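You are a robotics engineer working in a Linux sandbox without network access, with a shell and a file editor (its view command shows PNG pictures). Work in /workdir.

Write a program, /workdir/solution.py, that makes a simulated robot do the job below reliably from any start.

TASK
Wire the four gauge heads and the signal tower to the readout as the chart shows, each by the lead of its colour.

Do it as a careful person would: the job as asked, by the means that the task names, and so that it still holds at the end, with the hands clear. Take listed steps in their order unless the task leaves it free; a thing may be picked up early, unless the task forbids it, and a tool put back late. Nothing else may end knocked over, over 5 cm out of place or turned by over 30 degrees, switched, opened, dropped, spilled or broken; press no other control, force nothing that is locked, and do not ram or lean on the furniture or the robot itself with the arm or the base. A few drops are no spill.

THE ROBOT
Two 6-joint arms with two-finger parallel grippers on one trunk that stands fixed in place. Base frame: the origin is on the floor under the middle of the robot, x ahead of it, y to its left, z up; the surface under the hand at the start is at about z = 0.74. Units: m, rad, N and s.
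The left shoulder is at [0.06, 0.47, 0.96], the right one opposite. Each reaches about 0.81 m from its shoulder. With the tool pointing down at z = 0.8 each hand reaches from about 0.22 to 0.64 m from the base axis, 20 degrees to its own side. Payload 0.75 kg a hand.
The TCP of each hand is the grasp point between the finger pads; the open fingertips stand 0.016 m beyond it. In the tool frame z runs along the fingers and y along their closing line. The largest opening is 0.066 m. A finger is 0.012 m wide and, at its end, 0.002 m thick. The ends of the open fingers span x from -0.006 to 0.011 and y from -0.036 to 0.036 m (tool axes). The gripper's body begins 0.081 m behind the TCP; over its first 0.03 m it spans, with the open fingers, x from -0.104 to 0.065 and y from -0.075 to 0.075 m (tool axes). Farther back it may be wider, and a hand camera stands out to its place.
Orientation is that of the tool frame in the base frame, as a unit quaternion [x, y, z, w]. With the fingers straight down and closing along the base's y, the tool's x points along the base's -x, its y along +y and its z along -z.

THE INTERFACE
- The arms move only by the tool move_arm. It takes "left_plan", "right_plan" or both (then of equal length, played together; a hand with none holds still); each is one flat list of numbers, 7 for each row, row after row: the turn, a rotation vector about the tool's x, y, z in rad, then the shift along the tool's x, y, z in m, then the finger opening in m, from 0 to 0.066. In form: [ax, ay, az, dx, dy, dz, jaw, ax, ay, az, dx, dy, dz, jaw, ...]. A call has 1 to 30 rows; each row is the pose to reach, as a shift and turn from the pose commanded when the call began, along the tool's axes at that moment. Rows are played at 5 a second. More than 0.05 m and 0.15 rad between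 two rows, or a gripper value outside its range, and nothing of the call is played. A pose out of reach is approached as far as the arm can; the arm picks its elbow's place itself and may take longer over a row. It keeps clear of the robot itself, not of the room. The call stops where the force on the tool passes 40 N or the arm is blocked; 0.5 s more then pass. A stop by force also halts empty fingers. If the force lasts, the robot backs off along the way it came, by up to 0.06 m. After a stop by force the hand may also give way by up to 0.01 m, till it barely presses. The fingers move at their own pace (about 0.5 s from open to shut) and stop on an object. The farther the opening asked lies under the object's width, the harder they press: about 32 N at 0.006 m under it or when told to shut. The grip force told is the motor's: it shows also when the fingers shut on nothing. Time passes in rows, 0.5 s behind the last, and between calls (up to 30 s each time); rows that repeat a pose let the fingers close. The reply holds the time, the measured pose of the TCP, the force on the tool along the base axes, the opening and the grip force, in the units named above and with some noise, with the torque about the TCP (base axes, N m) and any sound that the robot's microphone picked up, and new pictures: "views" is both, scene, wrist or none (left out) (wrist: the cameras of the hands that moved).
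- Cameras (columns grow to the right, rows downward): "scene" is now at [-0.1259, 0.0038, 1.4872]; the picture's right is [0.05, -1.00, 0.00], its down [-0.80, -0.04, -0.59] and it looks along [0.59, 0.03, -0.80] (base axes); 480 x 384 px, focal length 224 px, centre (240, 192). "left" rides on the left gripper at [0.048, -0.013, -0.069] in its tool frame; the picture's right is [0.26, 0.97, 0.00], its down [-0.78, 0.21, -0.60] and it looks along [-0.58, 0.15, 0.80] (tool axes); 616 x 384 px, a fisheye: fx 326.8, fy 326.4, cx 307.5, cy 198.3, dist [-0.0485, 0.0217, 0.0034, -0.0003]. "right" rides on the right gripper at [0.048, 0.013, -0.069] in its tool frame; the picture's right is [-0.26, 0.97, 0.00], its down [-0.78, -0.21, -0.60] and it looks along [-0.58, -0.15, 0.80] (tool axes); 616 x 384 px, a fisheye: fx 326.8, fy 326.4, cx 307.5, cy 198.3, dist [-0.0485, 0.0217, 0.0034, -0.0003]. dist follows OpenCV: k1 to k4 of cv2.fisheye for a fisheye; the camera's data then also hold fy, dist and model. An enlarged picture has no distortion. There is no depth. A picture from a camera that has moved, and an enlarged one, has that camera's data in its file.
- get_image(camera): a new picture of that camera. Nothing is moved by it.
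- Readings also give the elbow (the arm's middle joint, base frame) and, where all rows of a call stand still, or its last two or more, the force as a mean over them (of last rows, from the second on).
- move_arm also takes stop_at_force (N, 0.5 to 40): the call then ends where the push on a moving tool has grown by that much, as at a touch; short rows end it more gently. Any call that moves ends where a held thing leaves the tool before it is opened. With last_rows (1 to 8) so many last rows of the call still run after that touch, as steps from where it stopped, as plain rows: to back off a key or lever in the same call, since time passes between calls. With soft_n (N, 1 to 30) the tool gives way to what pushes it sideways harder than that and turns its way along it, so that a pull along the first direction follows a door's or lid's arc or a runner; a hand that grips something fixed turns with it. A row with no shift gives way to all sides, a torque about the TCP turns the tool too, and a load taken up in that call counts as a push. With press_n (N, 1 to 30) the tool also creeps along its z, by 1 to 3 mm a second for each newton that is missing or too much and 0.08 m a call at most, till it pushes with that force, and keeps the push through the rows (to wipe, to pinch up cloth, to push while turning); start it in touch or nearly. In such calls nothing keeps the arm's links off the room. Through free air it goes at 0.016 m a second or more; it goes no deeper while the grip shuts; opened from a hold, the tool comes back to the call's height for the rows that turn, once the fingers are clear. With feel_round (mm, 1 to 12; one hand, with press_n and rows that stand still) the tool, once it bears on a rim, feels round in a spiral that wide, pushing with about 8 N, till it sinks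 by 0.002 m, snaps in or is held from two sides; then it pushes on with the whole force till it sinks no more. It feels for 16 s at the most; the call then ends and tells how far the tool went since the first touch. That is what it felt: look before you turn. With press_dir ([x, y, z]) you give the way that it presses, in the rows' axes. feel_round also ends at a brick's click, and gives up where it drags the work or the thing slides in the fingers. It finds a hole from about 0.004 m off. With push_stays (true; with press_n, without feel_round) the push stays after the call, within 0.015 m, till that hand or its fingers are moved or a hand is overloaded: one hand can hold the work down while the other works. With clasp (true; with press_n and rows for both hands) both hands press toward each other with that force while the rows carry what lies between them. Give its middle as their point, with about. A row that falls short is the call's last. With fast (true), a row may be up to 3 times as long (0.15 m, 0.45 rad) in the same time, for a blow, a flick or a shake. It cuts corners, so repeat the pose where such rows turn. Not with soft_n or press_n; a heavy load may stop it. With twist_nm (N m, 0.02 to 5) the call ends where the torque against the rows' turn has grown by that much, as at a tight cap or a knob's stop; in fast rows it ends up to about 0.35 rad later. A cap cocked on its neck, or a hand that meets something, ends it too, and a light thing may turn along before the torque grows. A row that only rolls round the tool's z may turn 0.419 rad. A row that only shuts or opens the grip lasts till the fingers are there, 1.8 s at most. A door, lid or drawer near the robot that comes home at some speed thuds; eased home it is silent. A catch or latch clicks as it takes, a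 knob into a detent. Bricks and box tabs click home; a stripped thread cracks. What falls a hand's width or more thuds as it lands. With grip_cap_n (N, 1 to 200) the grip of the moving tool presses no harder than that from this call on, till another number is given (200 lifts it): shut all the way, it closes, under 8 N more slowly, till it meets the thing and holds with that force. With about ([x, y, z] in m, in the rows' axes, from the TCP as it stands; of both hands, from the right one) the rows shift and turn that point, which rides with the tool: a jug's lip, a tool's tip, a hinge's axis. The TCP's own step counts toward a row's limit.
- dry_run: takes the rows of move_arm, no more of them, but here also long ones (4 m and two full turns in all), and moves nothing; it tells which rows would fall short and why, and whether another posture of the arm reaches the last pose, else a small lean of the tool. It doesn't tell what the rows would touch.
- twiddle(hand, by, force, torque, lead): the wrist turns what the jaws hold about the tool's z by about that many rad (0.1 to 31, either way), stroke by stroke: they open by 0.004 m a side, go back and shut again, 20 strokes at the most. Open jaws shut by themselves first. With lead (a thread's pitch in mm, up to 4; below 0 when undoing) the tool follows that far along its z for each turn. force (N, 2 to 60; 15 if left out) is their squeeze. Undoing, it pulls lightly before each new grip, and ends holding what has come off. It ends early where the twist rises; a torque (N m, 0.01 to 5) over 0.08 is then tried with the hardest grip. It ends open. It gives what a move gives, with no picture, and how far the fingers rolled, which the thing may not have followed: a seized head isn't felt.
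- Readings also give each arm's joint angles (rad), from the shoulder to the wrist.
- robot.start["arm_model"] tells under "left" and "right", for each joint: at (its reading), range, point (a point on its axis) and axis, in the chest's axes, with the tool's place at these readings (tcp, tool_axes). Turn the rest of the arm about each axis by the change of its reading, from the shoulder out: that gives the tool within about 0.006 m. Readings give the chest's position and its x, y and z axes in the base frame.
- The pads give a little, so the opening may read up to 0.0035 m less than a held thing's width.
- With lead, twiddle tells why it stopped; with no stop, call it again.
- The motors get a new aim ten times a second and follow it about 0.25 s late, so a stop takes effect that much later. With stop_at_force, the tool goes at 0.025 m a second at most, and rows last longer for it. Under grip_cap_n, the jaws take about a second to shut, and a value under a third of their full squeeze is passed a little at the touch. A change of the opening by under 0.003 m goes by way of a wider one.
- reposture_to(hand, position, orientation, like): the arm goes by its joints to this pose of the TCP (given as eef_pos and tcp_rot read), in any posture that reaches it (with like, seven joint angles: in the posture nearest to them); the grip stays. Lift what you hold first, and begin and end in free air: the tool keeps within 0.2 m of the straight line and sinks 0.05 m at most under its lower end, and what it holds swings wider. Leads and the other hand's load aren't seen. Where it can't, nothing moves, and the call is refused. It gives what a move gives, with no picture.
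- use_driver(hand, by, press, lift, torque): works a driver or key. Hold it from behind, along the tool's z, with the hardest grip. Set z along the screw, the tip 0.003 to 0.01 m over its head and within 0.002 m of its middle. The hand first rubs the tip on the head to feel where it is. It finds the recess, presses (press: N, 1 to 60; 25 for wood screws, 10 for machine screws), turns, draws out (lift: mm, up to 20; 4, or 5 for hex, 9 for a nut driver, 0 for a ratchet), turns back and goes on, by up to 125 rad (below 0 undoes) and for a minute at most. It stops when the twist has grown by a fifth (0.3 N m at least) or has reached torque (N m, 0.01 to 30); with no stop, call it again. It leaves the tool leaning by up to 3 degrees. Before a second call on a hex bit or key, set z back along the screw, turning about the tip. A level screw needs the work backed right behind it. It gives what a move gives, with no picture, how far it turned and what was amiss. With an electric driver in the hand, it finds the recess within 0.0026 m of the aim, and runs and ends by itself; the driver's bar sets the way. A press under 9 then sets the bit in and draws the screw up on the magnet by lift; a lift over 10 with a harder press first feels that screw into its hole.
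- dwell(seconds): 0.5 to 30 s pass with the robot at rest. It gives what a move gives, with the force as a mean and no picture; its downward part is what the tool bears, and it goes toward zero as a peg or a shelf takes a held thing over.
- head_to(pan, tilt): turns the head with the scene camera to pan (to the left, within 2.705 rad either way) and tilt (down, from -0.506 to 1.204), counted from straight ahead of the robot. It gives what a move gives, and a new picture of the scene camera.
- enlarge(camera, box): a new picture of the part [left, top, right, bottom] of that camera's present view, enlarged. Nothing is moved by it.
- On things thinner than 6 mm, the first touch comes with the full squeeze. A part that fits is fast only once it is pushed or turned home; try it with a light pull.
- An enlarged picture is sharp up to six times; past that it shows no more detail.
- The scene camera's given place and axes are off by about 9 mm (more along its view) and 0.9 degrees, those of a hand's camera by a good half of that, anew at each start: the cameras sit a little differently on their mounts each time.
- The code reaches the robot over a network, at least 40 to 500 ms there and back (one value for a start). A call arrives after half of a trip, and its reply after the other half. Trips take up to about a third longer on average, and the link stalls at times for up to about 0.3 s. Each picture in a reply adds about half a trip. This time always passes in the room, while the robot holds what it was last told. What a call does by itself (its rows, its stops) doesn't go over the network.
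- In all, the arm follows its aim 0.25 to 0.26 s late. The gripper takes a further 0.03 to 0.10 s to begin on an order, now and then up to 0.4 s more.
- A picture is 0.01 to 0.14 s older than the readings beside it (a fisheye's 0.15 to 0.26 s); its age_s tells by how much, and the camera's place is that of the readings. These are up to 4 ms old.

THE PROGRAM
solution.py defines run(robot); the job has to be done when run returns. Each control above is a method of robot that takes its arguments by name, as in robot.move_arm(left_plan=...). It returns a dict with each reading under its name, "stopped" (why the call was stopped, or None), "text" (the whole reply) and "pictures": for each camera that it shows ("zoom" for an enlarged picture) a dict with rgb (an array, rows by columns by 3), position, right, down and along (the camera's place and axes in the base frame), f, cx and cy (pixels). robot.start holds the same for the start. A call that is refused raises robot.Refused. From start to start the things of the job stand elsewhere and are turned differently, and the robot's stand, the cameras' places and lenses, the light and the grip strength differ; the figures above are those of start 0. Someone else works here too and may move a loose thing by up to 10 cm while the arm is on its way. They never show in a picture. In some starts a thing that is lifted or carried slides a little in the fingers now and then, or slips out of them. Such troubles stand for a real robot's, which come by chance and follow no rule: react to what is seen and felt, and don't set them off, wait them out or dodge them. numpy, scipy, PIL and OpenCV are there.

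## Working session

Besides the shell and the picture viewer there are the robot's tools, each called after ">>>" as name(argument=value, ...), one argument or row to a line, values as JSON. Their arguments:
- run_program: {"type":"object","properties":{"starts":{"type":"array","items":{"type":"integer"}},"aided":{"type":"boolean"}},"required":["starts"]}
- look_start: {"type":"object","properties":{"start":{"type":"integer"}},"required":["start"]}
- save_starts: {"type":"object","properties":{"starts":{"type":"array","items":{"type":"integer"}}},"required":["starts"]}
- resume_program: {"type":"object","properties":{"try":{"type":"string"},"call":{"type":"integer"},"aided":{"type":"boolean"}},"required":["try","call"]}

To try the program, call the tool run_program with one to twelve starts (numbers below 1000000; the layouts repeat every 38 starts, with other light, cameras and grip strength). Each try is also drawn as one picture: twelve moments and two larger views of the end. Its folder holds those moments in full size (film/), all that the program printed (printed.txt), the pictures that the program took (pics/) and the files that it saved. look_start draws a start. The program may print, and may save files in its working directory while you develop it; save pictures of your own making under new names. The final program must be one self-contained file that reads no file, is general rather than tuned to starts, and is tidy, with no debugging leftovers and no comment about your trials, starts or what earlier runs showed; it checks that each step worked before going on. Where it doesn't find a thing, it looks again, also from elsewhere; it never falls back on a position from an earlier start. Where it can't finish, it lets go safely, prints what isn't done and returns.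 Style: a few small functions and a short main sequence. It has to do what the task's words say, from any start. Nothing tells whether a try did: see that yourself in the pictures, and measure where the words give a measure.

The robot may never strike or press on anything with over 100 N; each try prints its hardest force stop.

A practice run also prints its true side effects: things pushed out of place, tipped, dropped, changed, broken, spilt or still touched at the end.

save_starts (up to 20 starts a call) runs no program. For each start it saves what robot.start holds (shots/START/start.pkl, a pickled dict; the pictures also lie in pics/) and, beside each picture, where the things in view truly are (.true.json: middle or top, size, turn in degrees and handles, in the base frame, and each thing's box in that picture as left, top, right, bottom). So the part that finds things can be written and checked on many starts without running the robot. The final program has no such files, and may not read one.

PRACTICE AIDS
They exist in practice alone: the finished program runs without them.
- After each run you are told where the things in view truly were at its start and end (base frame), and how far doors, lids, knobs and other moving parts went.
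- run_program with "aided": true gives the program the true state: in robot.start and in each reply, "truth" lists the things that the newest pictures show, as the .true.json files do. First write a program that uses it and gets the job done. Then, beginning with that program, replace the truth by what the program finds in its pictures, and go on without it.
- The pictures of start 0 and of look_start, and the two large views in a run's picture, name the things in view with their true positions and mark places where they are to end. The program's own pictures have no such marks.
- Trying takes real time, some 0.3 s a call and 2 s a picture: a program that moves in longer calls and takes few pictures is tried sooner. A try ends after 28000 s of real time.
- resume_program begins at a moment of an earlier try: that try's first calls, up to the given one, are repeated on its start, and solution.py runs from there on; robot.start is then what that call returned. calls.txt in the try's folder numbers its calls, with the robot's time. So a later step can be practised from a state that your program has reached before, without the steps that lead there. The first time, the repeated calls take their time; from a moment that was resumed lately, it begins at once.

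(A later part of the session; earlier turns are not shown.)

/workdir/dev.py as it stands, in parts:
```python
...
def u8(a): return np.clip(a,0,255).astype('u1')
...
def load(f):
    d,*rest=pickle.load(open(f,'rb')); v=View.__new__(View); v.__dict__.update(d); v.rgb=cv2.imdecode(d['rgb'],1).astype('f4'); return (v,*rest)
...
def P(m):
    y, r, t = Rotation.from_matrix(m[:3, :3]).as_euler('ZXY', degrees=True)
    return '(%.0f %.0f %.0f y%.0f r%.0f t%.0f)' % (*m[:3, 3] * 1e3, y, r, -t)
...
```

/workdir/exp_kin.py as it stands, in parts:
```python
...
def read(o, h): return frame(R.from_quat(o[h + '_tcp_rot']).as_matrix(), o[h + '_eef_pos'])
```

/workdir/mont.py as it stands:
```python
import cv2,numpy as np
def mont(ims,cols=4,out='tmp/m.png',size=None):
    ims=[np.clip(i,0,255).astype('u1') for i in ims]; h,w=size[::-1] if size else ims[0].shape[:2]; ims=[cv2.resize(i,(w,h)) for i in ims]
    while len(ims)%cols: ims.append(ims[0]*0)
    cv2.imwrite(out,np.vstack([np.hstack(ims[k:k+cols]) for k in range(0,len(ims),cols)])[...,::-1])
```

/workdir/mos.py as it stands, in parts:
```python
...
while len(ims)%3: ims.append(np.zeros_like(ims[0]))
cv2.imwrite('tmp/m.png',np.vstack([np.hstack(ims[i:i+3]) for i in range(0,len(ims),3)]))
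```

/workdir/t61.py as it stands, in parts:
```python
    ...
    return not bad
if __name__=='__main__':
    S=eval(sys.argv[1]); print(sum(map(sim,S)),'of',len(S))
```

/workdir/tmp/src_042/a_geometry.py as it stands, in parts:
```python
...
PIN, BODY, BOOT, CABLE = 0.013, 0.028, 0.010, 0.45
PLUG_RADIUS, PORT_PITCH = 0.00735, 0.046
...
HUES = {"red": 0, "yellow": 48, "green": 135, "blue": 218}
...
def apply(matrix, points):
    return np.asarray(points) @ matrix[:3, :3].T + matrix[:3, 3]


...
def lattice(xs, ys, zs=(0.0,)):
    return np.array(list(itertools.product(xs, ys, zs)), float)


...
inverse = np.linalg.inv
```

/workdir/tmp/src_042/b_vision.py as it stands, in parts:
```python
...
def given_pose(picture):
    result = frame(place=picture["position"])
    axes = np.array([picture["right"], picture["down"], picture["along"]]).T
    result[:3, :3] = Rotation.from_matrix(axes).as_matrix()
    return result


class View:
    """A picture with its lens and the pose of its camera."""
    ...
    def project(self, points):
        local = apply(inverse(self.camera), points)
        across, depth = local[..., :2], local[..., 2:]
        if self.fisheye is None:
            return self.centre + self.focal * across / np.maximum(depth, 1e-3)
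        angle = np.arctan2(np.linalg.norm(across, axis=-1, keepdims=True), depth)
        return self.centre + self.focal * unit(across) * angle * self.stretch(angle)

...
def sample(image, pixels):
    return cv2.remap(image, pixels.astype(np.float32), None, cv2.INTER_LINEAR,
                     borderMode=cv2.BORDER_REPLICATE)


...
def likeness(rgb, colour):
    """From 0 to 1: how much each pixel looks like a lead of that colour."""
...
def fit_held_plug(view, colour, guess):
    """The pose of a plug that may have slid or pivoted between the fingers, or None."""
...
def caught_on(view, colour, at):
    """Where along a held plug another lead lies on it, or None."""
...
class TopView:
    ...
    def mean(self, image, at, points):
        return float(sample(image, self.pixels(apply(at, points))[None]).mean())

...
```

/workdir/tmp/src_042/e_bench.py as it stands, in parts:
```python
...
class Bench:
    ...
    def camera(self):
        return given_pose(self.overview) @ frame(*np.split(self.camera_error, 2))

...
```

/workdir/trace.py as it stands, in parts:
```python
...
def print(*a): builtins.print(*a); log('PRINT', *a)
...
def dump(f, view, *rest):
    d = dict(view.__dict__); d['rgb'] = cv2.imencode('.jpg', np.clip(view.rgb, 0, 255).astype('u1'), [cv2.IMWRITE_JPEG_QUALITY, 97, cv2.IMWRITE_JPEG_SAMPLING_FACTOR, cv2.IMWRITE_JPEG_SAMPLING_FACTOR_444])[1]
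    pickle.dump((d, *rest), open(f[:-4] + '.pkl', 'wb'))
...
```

```bash
cd /workdir && sed -n 1,82p trace.py | cut -c1-260; sed -n 105,130p trace.py | cut -c1-220; cat t65.py | head -40; cat dev.py | head -40; grep -l caught_on t*.py an*.py
```

```text
# ================================================================ DEV TRACE (not in the final file)
import pickle, time, traceback, builtins
np.set_printoptions(precision=1, suppress=True, linewidth=200)
_out = open('out.txt', 'w'); _S = {'n': 0, 'img': 0, 't': time.time(), 'last': {}}
def log(*a): builtins.print('[%d]' % _S['n'], *a, file=_out, flush=True)
def print(*a): builtins.print(*a); log('PRINT', *a)
def P(m):
    y, r, t = Rotation.from_matrix(m[:3, :3]).as_euler('ZXY', degrees=True)
    return '(%.1f %.1f %.1f y%.1f r%.1f t%.1f)' % (*m[:3, 3] * 1e3, y, r, -t)
def SH(s): return 'tower' if s.shape == TOWER else 'low' if s.shape == LOW_HEAD else 'tall'
def save(name, rgb):
    _S['img'] += 1; f = 'v%03d_%s.jpg' % (_S['img'], name)
    cv2.imwrite(f, np.clip(rgb, 0, 255).astype('u1')[..., ::-1], [cv2.IMWRITE_JPEG_QUALITY, 92]); return f
def dump(f, view, *rest):
    d = dict(view.__dict__); d['rgb'] = cv2.imencode('.jpg', np.clip(view.rgb, 0, 255).astype('u1'), [cv2.IMWRITE_JPEG_QUALITY, 97, cv2.IMWRITE_JPEG_SAMPLING_FACTOR, cv2.IMWRITE_JPEG_SAMPLING_FACTOR_444])[1]
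    pickle.dump((d, *rest), open(f[:-4] + '.pkl', 'wb'))
def overlay(view, at, pts):
    im = np.clip(view.rgb, 0, 255).astype('u1').copy()
    for p in np.clip(view.project(apply(at, pts)), -1e4, 1e4): cv2.circle(im, tuple(int(x * 8) for x in p), 9, (255, 0, 255), -1, cv2.LINE_AA, 3)
    return im
def wrap(owner, name):
    def deco(f):
        old = owner[name] if isinstance(owner, dict) else getattr(owner, name)
        new = lambda *a, **k: f(old, *a, **k)
        owner.__setitem__(name, new) if isinstance(owner, dict) else setattr(owner, name, new)
    return deco
G = globals(); NOCATCH = False; LEAVE = {}
class Proxy:
    def __init__(s, r): s.r = r; s.start = r.start; s.Refused = r.Refused
    def __getattr__(s, n):
        def call(**k):
            try: o = getattr(s.r, n)(**k)
            except s.r.Refused as e: log('REFUSED', n, e); raise
            _S['n'] += 1; _S['last'].update(o)
            extra = [l for l in o.get('text', '').split('\n') if l and not l.startswith(('left_', 'right_', 'left joints', 'right joints', 'chest', 'head pan', 'time', 'stops so far'))]
            if extra and n not in ('enlarge', 'get_image', 'reposture_to', 'head_to') or 'heard' in o.get('text', ''): log('TEXT', n, extra)
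            return o
        return call
@wrap(G, 'fit_plug')
def _(old, view, colour, guess, spread, *a):
    at, f = old(view, colour, guess, spread, *a)
    if a: _S['tries'].append((at, f, guess, spread))
    else: note_fit(view, colour, guess, spread, at, f)
    return at, f
@wrap(G, 'fit_held_plug')
def _(old, view, colour, guess):
    T = _S['tries'] = []; r = old(view, colour, guess)
    at, f, _, _ = next((t for t in T if t[0] is r), T[0]); note_fit(view, colour, guess, T[0][3], at, f)
    if r is not T[0][0]: log('  refit', *['%.2f' % t[1] for t in T])
    return r
def note_fit(view, colour, guess, spread, at, f):
    if view.rgb.shape[1] < 700 and view.fisheye is None:
        n = save(colour, overlay(view, at, circles((0, PLUG_RADIUS), (-BODY, PLUG_RADIUS), (PIN, .004), (-BODY - BOOT, .0032))[::3])); dump(n, view, colour, guess, spread, at, _S['arm'].hand)
        log('  plug', n, P(at), 'd', P(inverse(guess) @ at), 'f %.2f' % f, 'hand in plug', P(inverse(at) @ _S['arm'].hand))
    return at, f
@wrap(G, 'fit_ring')
def _(old, view, ring, guess, spread):
    at, f = old(view, ring, guess, spread)
    if view.rgb.shape[1] < 700 and view.fisheye is None and spread[5]:
        n = save('ring', overlay(view, at, circles(*[(0, r) for r, _ in ring])[::3])); dump(n, view, len(ring), guess, spread, at, _S['arm'].hand)
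        log('  ring%d' % len(ring), n, P(at), 'd', P(inverse(guess) @ at), 'f %.2f' % f)
    return at, f
@wrap(Arm, 'follow')
def _(old, arm, path, learn=0.0, push=(0, 0, 0)):
    _S['arm'] = arm; old(arm, path, learn, push)
    log('    go', arm.side[0], len(path), P(path[-1]), 'err', (arm.hand - path[-1])[:3, 3] * 1e3, 'F', _S['last'][arm.side + '_force'], arm.opening, 'push %.0f' % np.linalg.norm(push[:2]) if any(push) else '')
@wrap(Bench, 'photograph')
def _(old, b, *a):
    v = old(b, *a); _S['view'] = v; _S['bench'] = b; return v
def state(b): return {'sockets': [(s.at.copy(), len(s.ring), (s.label, s.word), s.shape, s.colour, s.done) for s in b.sockets], 'errors': [a.errors for a in b.arms], 'mounts': [a.mount for a in b.arms], 'cam': b.camera_error}
@wrap(G, 'read_station')
def _(old, b):
    try: old(b)
    finally: dump(save('station', _S['view'].rgb), _S['view'], state(b))
    log('SOCKETS', [(s.colour, SH(s), P(s.at)) for s in sorted(b.sockets, key=lambda s: -s.at[1, 3])])
    log('CAL cam', np.degrees(b.camera_error[:3]), b.camera_error[3:] * 1e3, *[(np.degrees(a.errors[:6]), a.errors[6:9] * 1e3, np.degrees(a.errors[9:]), a.mount[:3, 3] * 1e3) for a in b.arms])
@wrap(G, 'adjust')
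def _(old, b, sightings):
    old(b, sightings)
    log('  adjust', ' '.join('%d:%.2f' % (len(m), np.degrees(max(np.linalg.norm(unit(apply(inverse(a.camera_at(q)), s.at[:3, 3])) - r) for r, s in m))) for a, q, m in sightings))
@wrap(G, 'enter')
def _(old, m, held, nudge):
    r = old(m, held, nudge); log('  ENTER', r, P(inverse(m.socket.at) @ m.place.arm.hand @ held)); return r
@wrap(G, 'push_home')
def _(old, m, held):
    arm, socket = m.place.arm, m.socket; n = _S['n']
    if m.action is connect:
        _S['homes'] = _S.get('homes', 0) + 1
        if _S['homes'] in LEAVE:
            if LEAVE[_S['homes']]: arm.follow([frame(place=(PIN - short - depth_in(m, held)) * socket.at[:3, 0]) @ arm.hand for short in (0.006, 0.003)], push=2 * socket.at[:3, 0])
            else: old(m, held)
            log('  LEAVE', depth_in(m, held), arm.clicked); arm.release(); raise Setback('test')
    try: return old(m, held)
    finally: log('  HOME', socket.colour, len(socket.ring), arm.side, P(inverse(socket.at) @ arm.hand @ held), arm.clicked, _S['n'] - n, _S['last'][arm.side + '_force'])
@wrap(G, 'walk_head')
def _(old, b, w, hold):
    log('SHOVE', w.head.colour, P(w.head.at), '->', P(w.to), len(w.steps), 'steps', P(hold.grip), 'trouble', *['%s %.1f+%.1f>%.1f' % (h.colour, misplacement(b, h, h.at), cramp(b, h, {}), cramp(b, h, {w.head: w.to})) for 
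@wrap(G, 'swing')
def _(old, arm, head, foot, angle):
    want = head.at @ swung(foot, angle)
    try: old(arm, head, foot, angle)
    finally: log('  SWING', foot[:2] * 1e3, '%.0f' % np.degrees(angle), P(head.at), 'off', P(inverse(want) @ head.at))
@wrap(G, 'search_heads')
def _(old, b):
    old(b)
    if any(h.origin is not None and straying(h, h.at) > 0.25 for h in b.heads): log('HEADS', *['%s %s %.2f;' % (h.colour, P(h.at), straying(h, h.at)) for h in b.heads if straying(h, h.at) > 0.25])
from dev import *
import re
# (1) re-decide earlier tug moves, (2) false reseat scores on empty sockets
for f in sorted(glob.glob('runs/03[5-9]_*/out.txt')):
    L=open(f).read().split('\n'); d=f[:-8]
    for i,l in enumerate(L):
        if 'SURVEY' in l: n=re.search(r'v\d+',l)[0]
        if 'MOVE' in l and ' tug ' in l:
            seg=list(itertools.takewhile(lambda m:'SURVEY' not in m,L[i+1:]))
            lag=max([np.linalg.norm([float(x) for x in g[1].split(',')][:2]) for m in seg if (g:=re.search(r'F \[([^]]*)\] 0.00[1-9]',m))]+[0])
            res='miss' if any('missed' in m or 'alone' in m for m in seg) else 'POP' if any('pop' in m for m in seg) else 'HARD' if lag>12 else 'ok'
            g=re.search(r'MOVE \w+ (\w+) \(([-\d.]+) ([-\d.]+) [-\d.]+ y([-\d.]+)',l)
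            b,v=bench_at('%s/%s_survey.pkl'%(d,n)); top=TopView(v,[PLATFORM,*b.devices(),BRINK])
            at=pose(float(g[2])/1e3,float(g[3])/1e3,0.747,float(g[4]))
            print('%s:%.1f'%(res,20*company(Plug(at,g[1],top),at)),end=' ',flush=True)
sc=[]
for d in sorted(glob.glob('runs/039_*')):
    fs=sorted(glob.glob(d+'/v*_survey.pkl'))
    for f in fs[1:-1:3]:
        b,v=bench_at(f)
        for s in b.sockets:
            if s.colour=='black' or len(b.empty(s.colour))==1: sc.append((s.done,s.colour=='black',fit_plug(v,s.colour,s.at@pose(-0.003),(0,0,0.05,0.004,0.002,0))[1]))
sc=np.array(sc)
for dn in (0,1):
    for k in (0,1): print('\ndone',dn,'black',k,np.sort(sc[(sc[:,0]==dn)&(sc[:,1]==k),2]).round(2)[[0,1,2,5,-6,-3,-2,-1]],end='')
import glob, pickle, time, sys
exec(''.join(open(f).read() for f in sorted(glob.glob('/workdir/src/*.py'))))
from mont import mont
np.set_printoptions(precision=3,suppress=True,linewidth=170)
def u8(a): return np.clip(a,0,255).astype('u1')
def g3(a): return np.dstack([u8(a*255)]*3)
def load(f):
    d,*rest=pickle.load(open(f,'rb')); v=View.__new__(View); v.__dict__.update(d); v.rgb=cv2.imdecode(d['rgb'],1).astype('f4'); return (v,*rest)
def bench_at(f):
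    import os
    v,st=load(f)
    class R:
        start=pickle.load(open(os.path.dirname(f)+'/start.pkl','rb'))
        def head_to(s,**k): return s.start
    b=Bench(R()); b.photograph=lambda *a: v
    S=sorted([Socket(x[0],(PORT_RING,HEAD_RING)[x[1]-1],x[2],x[3] if isinstance(x[3],list) else TOWER if x[-2]=='black' else shape_behind(v,x[0]),*x[-2:]) for x in st['sockets']],key=lambda s:-s.at[1,3])
    for s in S: s.label,s.word=s.label if isinstance(s.label,tuple) else (None,s.label)
    b.ports=[s for s in S if s.ring is PORT_RING]; b.heads=[s for s in S if s.ring is HEAD_RING]; b.align_ports(b.ports)
    for h in b.heads: h.origin=h.at.copy()
    for a,e,m in zip(b.arms,st['errors'],st['mounts']): a.errors,a.mount=e,m
    return b,v
def P(m):
    y, r, t = Rotation.from_matrix(m[:3, :3]).as_euler('ZXY', degrees=True)
    return '(%.0f %.0f %.0f y%.0f r%.0f t%.0f)' % (*m[:3, 3] * 1e3, y, r, -t)
def M(m): return m and ' '.join([m.pick.arm.side,m.plug.colour,P(m.pick.at),P(m.pick.grip),m.action.__name__,'%.1f'%m.cost,P(m.place.at)])
def station(s,kind='station'):
    fs=sorted(glob.glob('/workdir/runs/*_start%d/v*_%s.pkl'%(s,kind)),key=lambda f:(f.split('/')[-2],-int(f.split('/')[-1][1:4])))
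    fs=[f for f in fs if f.split('/')[-2][:3]>='015']
    return bench_at(fs[-1])
def SH(s): return 'tower' if s.shape == TOWER else 'low' if s.shape == LOW_HEAD else 'tall'
t37.py
trace.py
```

```bash
cd /workdir && cat > t70.py <<'E'
from dev import *
import re,json
D=[]
for f in sorted(glob.glob('runs/0[34]*/out.txt')):
    L=open(f).read().split('\n'); d=f[:-8]; k=None
    for i,l in enumerate(L):
        if 'MOVE' in l: k=0 if (' connect ' in l or ' hand_over ' in l) else None; side=l.split()[2]
        if k is not None and re.search(r'\]   plug v',l):
            k+=1; n=re.search(r'v\d+_\w+',l)[0]
            if k==3 or (k==4 and prev):
                prev=any('CAUGHT' in m for m in L[i+1:i+3]); D.append((d+'/'+n+'.pkl',k,prev,side))
print(len(D),sum(x[2] for x in D),sum(x[1]==4 for x in D))
R=[]
for f,k,c,side in D:
    v,colour,guess,spread,at,hand=load(f); v.rgb=u8(v.rgb); R.append((f,k,c,v,colour,at,hand))
ref=next(r for r,x in zip(R,D) if x[3]=='right')
for n in (208,211):
    p=json.load(open('runs/042_start380944/pics/%d_zoom.json'%n)); p['rgb']=cv2.imread('runs/042_start380944/pics/%d_zoom.png'%n)[...,::-1]
    v=View(p,given_pose(p)); 
    c=np.array([p['cx'],p['cy']])/p['f']
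    ref=min((r for r,x in zip(R,D) if x[3]=='right'),key=lambda r:np.linalg.norm(r[3].centre/r[3].focal-c)+abs(r[3].focal[0]/p['f']-1))
    g=v.camera@inverse(ref[3].camera)@ref[5]; at=fit_held_plug(v,'green',g)
    print(n,P(inverse(g)@at),caught_on(v,'green',at)); v.rgb=u8(v.rgb)
    R.append(('new%d'%n,3+(n==211),n==208,v,'green',at,v.camera@inverse(ref[3].camera)@ref[6]))
pickle.dump([(f,k,c,v.__dict__,*r) for f,k,c,v,*r in R],open('tmp/caught.pkl','wb'))
E
time python3 t70.py
cat > t71.py <<'E'
from dev import *
def data():
    for f,k,c,d,colour,at,hand in pickle.load(open('tmp/caught.pkl','rb')):
        v=View.__new__(View); v.__dict__.update(d); v.rgb=v.rgb.astype('f4'); yield f,k,c,v,colour,at,hand
def old(view,colour,at):
    sections = ((-BODY - BOOT, -BODY - 0.002, 0.004), (-BODY, 0, PLUG_RADIUS), (0, PIN - 0.001, 0.004))
    points = np.vstack([lattice(np.arange(rear, front, 0.0005), radius * np.linspace(-0.5, 0.5, 5), (0.85 * radius,)) for rear, front, radius in sections])
    rgb, x = sample(view.rgb, view.project(apply(at, points))[None]), points[:, 0]
    foreign = np.max([likeness(rgb, other)[0] for other in HUES if other != colour], 0); b=0*foreign
    if colour != "black" and (inverse(at) @ view.camera)[0, 3] < -BODY:
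        dark = rgb[0].max(1) < 1.6 * np.percentile(rgb[0, x < -BODY].max(1), 35) + 6
        b= 0.6 * (dark & (x > -BODY) & (likeness(rgb, colour)[0] < 0.2))
    return foreign,b,points
def pic(v,at,pts,w,txt):
    im=u8((v.rgb/255)**0.6*280).copy()
    for p,x in zip(v.project(apply(at,pts)),w): cv2.circle(im,tuple(map(int,p)),2 if x>0.3 else 1,(255,0,255) if x>0.3 else (255,255,255),-1)
    im=cv2.resize(im,(320,320)); cv2.putText(im,txt,(3,14),0,0.45,(255,255,0),1); return im
def show(ims,n=6):
    while len(ims)%n: ims.append(0*ims[0])
    cv2.imwrite('tmp/m.png',np.vstack([np.hstack(ims[i:i+n]) for i in range(0,len(ims),n)])[...,::-1])
if __name__=='__main__':
    S=[]
    for i,(f,k,c,v,colour,at,hand) in enumerate(data()):
        a,b,pts=old(v,colour,at); s=(a+b).mean()
        if s>0.004 or k==4: S.append((s,pic(v,at,pts,a+b,'%d k%d %.3f %.3f'%(i,k,a.mean(),b.mean()))))
    S.sort(key=lambda x:-x[0]); print(len(S),np.array([s for s,_ in S]))
    show([im for s,im in S if s<0.05][:30])
E
python3 t71.py
```

```text
1124 40 32
208 (-0 -1 -6 y2 r0 t-1) 0.0038617021276595837
211 (3 2 -4 y1 r0 t-2) None
87 [0.239 0.231 0.202 0.196 0.194 0.141 0.14  0.14  0.131 0.128 0.127 0.119 0.115 0.114 0.114 0.106 0.102 0.1   0.092 0.092 0.088 0.086 0.084 0.084 0.081 0.079 0.079 0.078
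 0.067 0.064 0.059 0.057 0.054 0.054 0.052 0.051 0.05  0.048 0.045 0.037 0.035 0.031 0.029 0.028 0.027 0.026 0.025 0.016 0.014 0.013 0.012 0.01  0.01  0.007 0.007 0.006
 0.005 0.005 0.005 0.004 0.004 0.004 0.004 0.004 0.001 0.    0.    0.    0.    0.    0.    0.    0.    0.    0.    0.    0.    0.    0.    0.    0.    0.    0.    0.
 0.    0.    0.   ]
real	0m11.386s
user	0m5.119s
sys	0m4.334s
```

View /workdir/tmp/m.png

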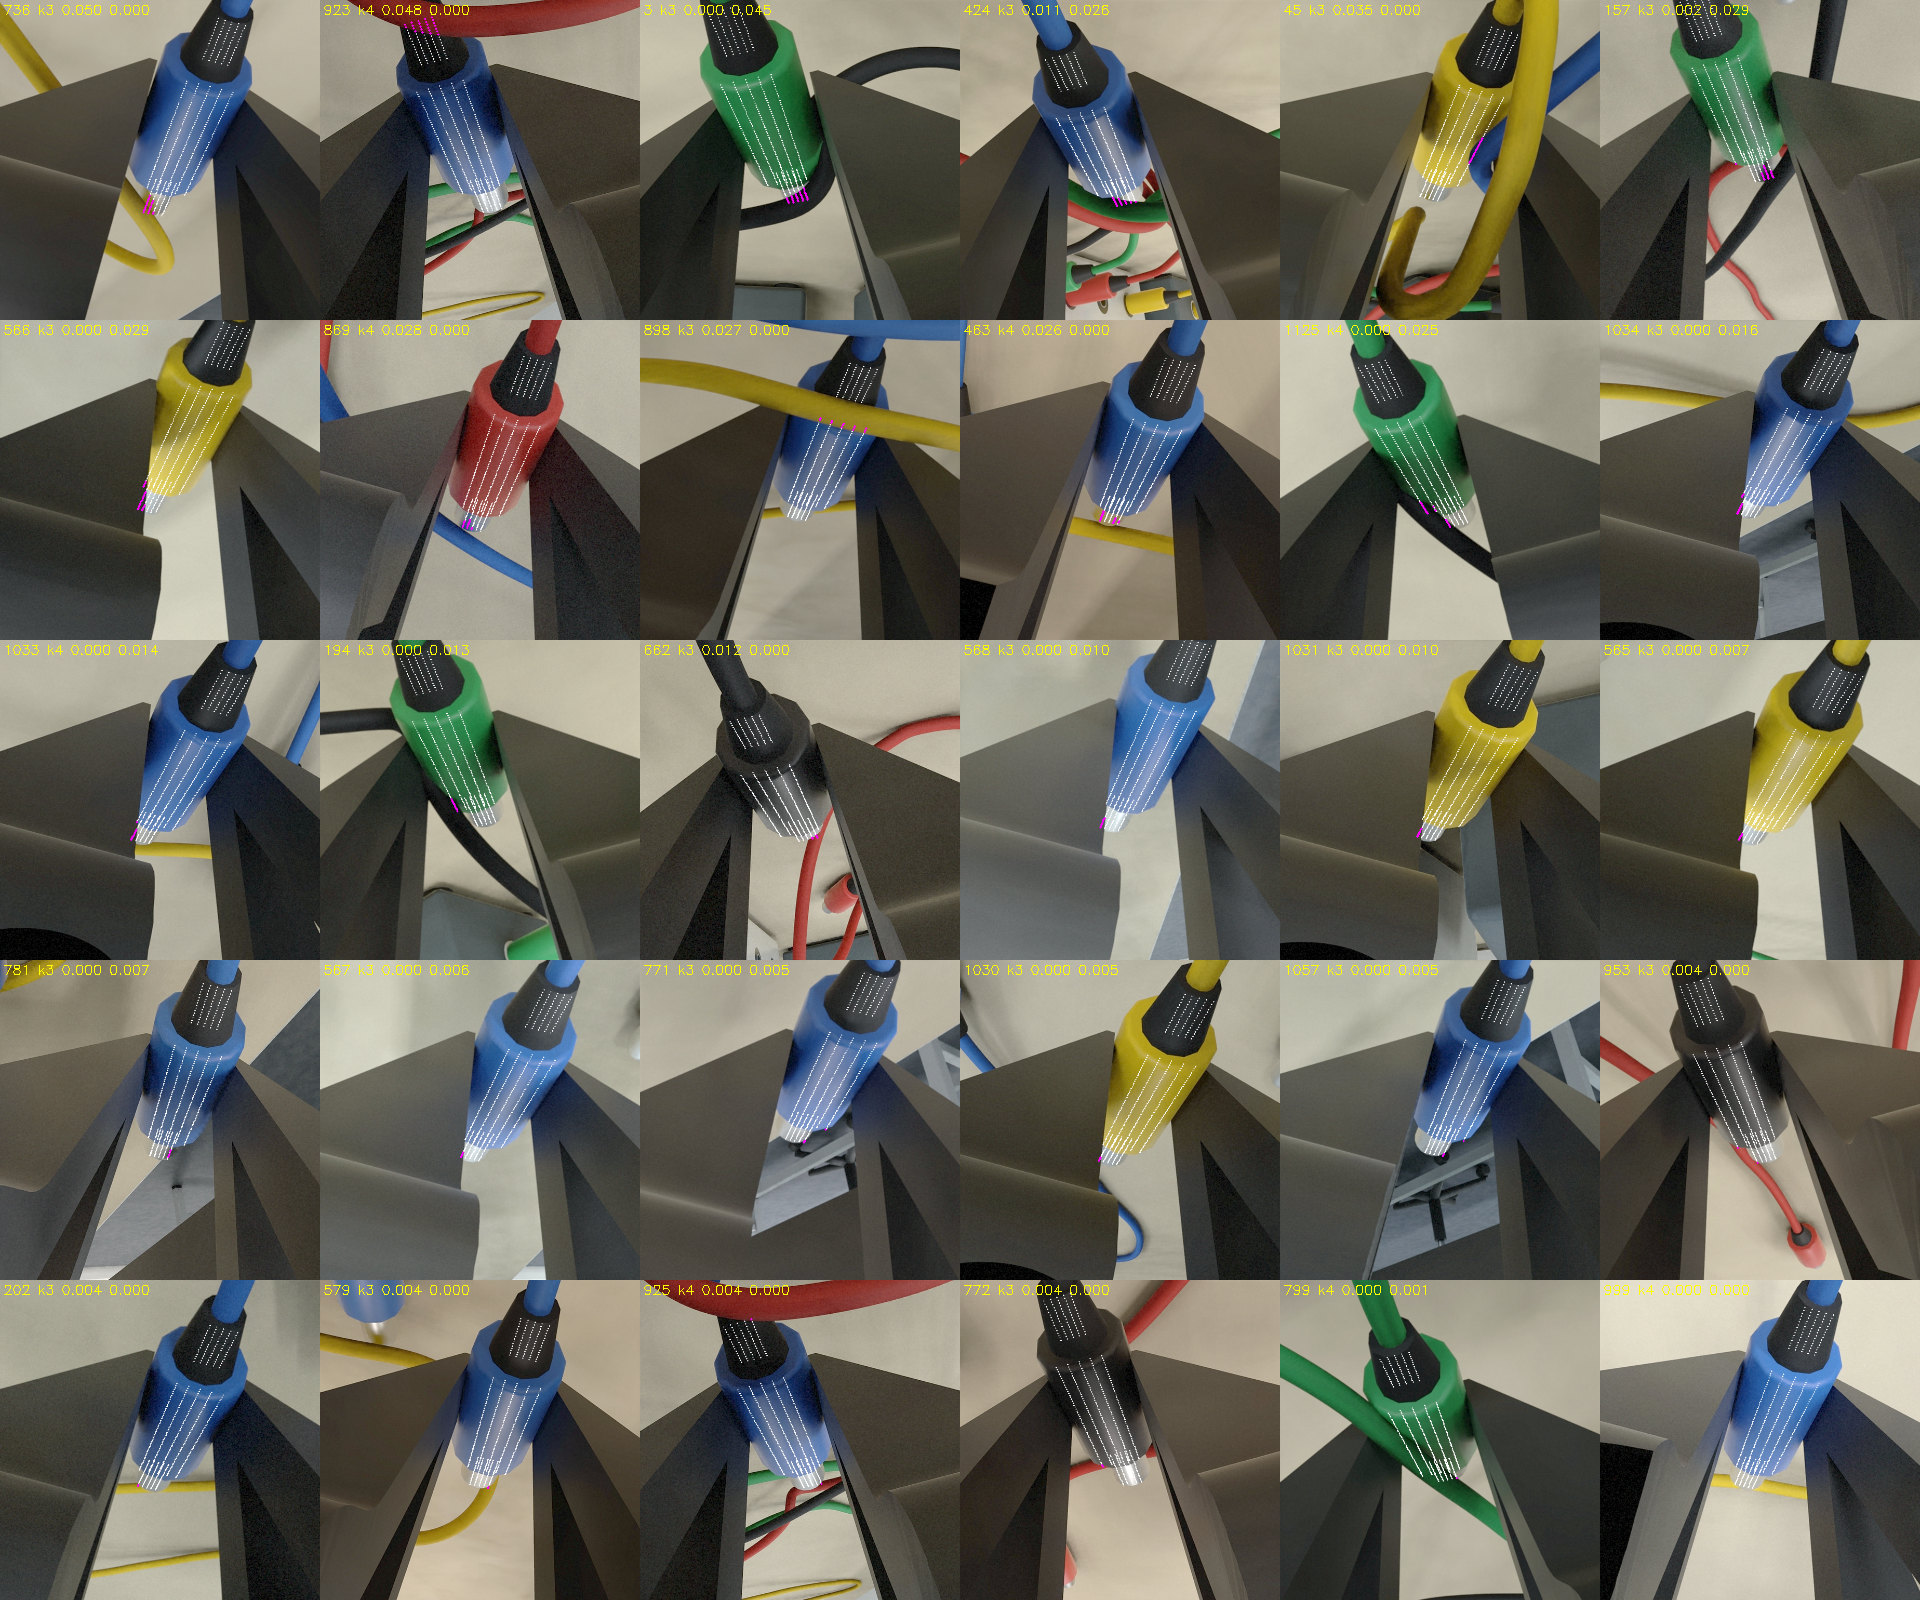

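```bash
cd /workdir && cat > t72.py <<'E'
from t71 import *
def new(view,colour,at):
    points=np.array([(x,PLUG_RADIUS*np.sin(a),PLUG_RADIUS*np.cos(a)) for x in np.arange(-BODY,-0.001,0.0005) for a in np.radians(np.linspace(-40,40,9))])
    rgb=sample(view.rgb, view.project(apply(at, points))[None])
    boot=sample(view.rgb,view.project(apply(at,lattice(np.arange(-BODY-BOOT,-BODY-0.002,0.0005),np.linspace(-0.002,0.002,5),(0.0034,))))[None])
    foreign = np.max([likeness(rgb, other)[0] for other in HUES if other != colour], 0); b=0*foreign
    if colour != "black" and (inverse(at) @ view.camera)[0, 3] < -BODY:
        dark = rgb[0].max(1) < 1.6 * np.percentile(boot[0].max(1), 35) + 6
        b=1.0*(dark & (likeness(rgb, colour)[0] < 0.2))
    return foreign,b,points
S=[]
for i,(f,k,c,v,colour,at,hand) in enumerate(data()):
    a,b,pts=old(v,colour,at); s0=(a+b).mean(); body=(pts[:,0]>=-BODY)&(pts[:,0]<0); s1=((a+b)*body).mean()
    a,b,pts=new(v,colour,at); s=(a+b).mean()
    if s>0.002 and s0<0.03: S.append((s,pic(v,at,pts,a+b,'%d k%d old %.3f %.3f new %.3f'%(i,k,s0,s1,s)),f))
S.sort(key=lambda x:-x[0]); print(len(S),np.array([s[0] for s in S]),[s[2] for s in S[:8]])
show([s[1] for s in S][:18])
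E
python3 t72.py
```

```text
31 [0.058 0.039 0.029 0.028 0.027 0.025 0.019 0.019 0.016 0.016 0.012 0.012 0.01  0.01  0.008 0.008 0.006 0.006 0.005 0.004 0.004 0.004 0.002 0.002 0.002 0.002 0.002 0.002
 0.002 0.002 0.002] ['new211', 'runs/033_start108/v032_green.pkl', 'runs/036_start321862/v089_yellow.pkl', 'runs/038_start881046/v097_blue.pkl', 'runs/031_start84/v044_green.pkl', 'runs/039_start585585/v098_blue.pkl', 'runs/031_start41/v311_yellow.pkl', 'runs/039_start585585/v085_blue.pkl']
```

View /workdir/tmp/m.png

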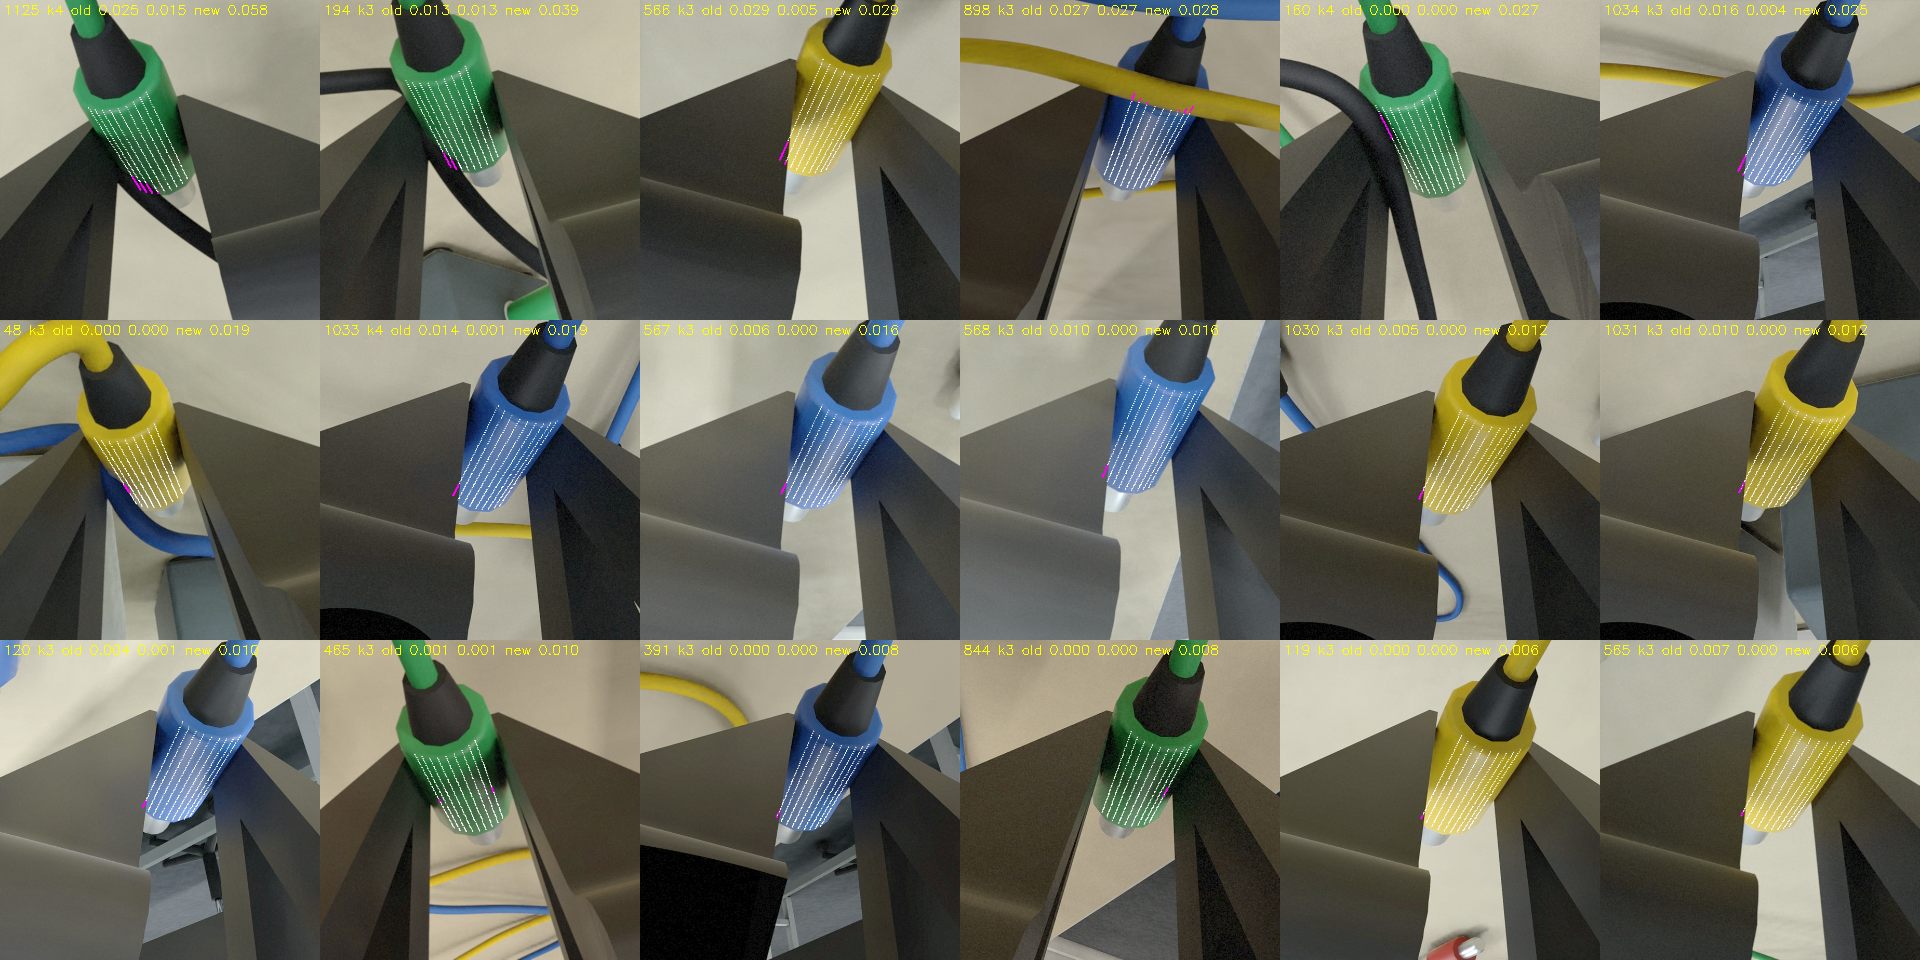

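```bash
cd /workdir && cat > t72.py <<'E'
from t71 import *
def new(view,colour,at):
    eye = (inverse(at) @ view.camera)[:3, 3]
    sections = ((-BODY - BOOT, -BODY - 0.002, 0.004, 0.5), (-BODY, -0.001, PLUG_RADIUS, float(sys.argv[1])), (0, PIN - 0.001, 0.004, 0.5))
    points = np.array([(x, -np.sign(eye[1]) * radius * np.sin(angle), radius * np.cos(angle))
                       for rear, front, radius, flank in sections
                       for x, angle, _ in lattice(np.arange(rear, front, 0.0005), np.linspace(-0.3, flank, 7))])
    rgb, x = sample(view.rgb, view.project(apply(at, points))[None]), points[:, 0]
    foreign = np.max([likeness(rgb, other)[0] for other in HUES if other != colour], 0)
    if colour != "black" and eye[0] < -BODY:
        dark = rgb[0].max(1) < 1.6 * np.percentile(rgb[0, x < -BODY].max(1), 35) + 6
        foreign += 0.6 * (dark & (x > -BODY) & (likeness(rgb, colour)[0] < 0.2))
    foreign[(x >= -BODY) & (x < 0)] *= 3
    return foreign,points
S=[]
for i,(f,k,c,v,colour,at,hand) in enumerate(data()):
    a,b,pts=old(v,colour,at); s0=(a+b).mean(); x0=np.average(pts[:,0],weights=a+b+1e-9)
    a,pts=new(v,colour,at); s=a.mean(); x=np.average(pts[:,0],weights=a+1e-9)
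    if s0>0.03: print('%d:%.0f>%.0f'%(i,x0*1e3,x*1e3),end=' ')
    if (s>0.012 and s0<0.03) or (s0>0.03 and s<0.045): S.append((s,pic(v,at,pts,a,'%d k%d old %.3f new %.3f x%.0f'%(i,k,s0,s,x*1e3)),f))
S.sort(key=lambda x:-x[0]); print(len(S),np.array([s[0] for s in S]))
show([s[1] for s in S][:18])
E
python3 t72.py 0.85
```

```text
3:10>10 4:8>8 45:-13>-12 152:9>7 157:9>9 159:-11>-13 345:9>9 385:9>9 424:10>10 462:10>9 471:10>9 472:-37>-37 477:-19>-17 488:9>9 524:10>9 630:8>8 659:-28>-22 660:-22>-18 661:-18>-15 670:8>9 671:10>10 673:-35>-35 736:9>10 748:9>8 759:9>9 798:1>-5 868:9>8 904:6>2 922:-33>-33 923:-37>-37 924:-32>-31 932:10>10 947:9>8 948:9>8 950:9>9 956:-36>-36 962:10>10 998:9>8 1032:8>7 1073:9>8 1121:10>7 1124:4>-1 16 [0.131 0.13  0.098 0.088 0.074 0.068 0.038 0.036 0.035 0.03  0.028 0.025 0.024 0.022 0.017 0.015]
```

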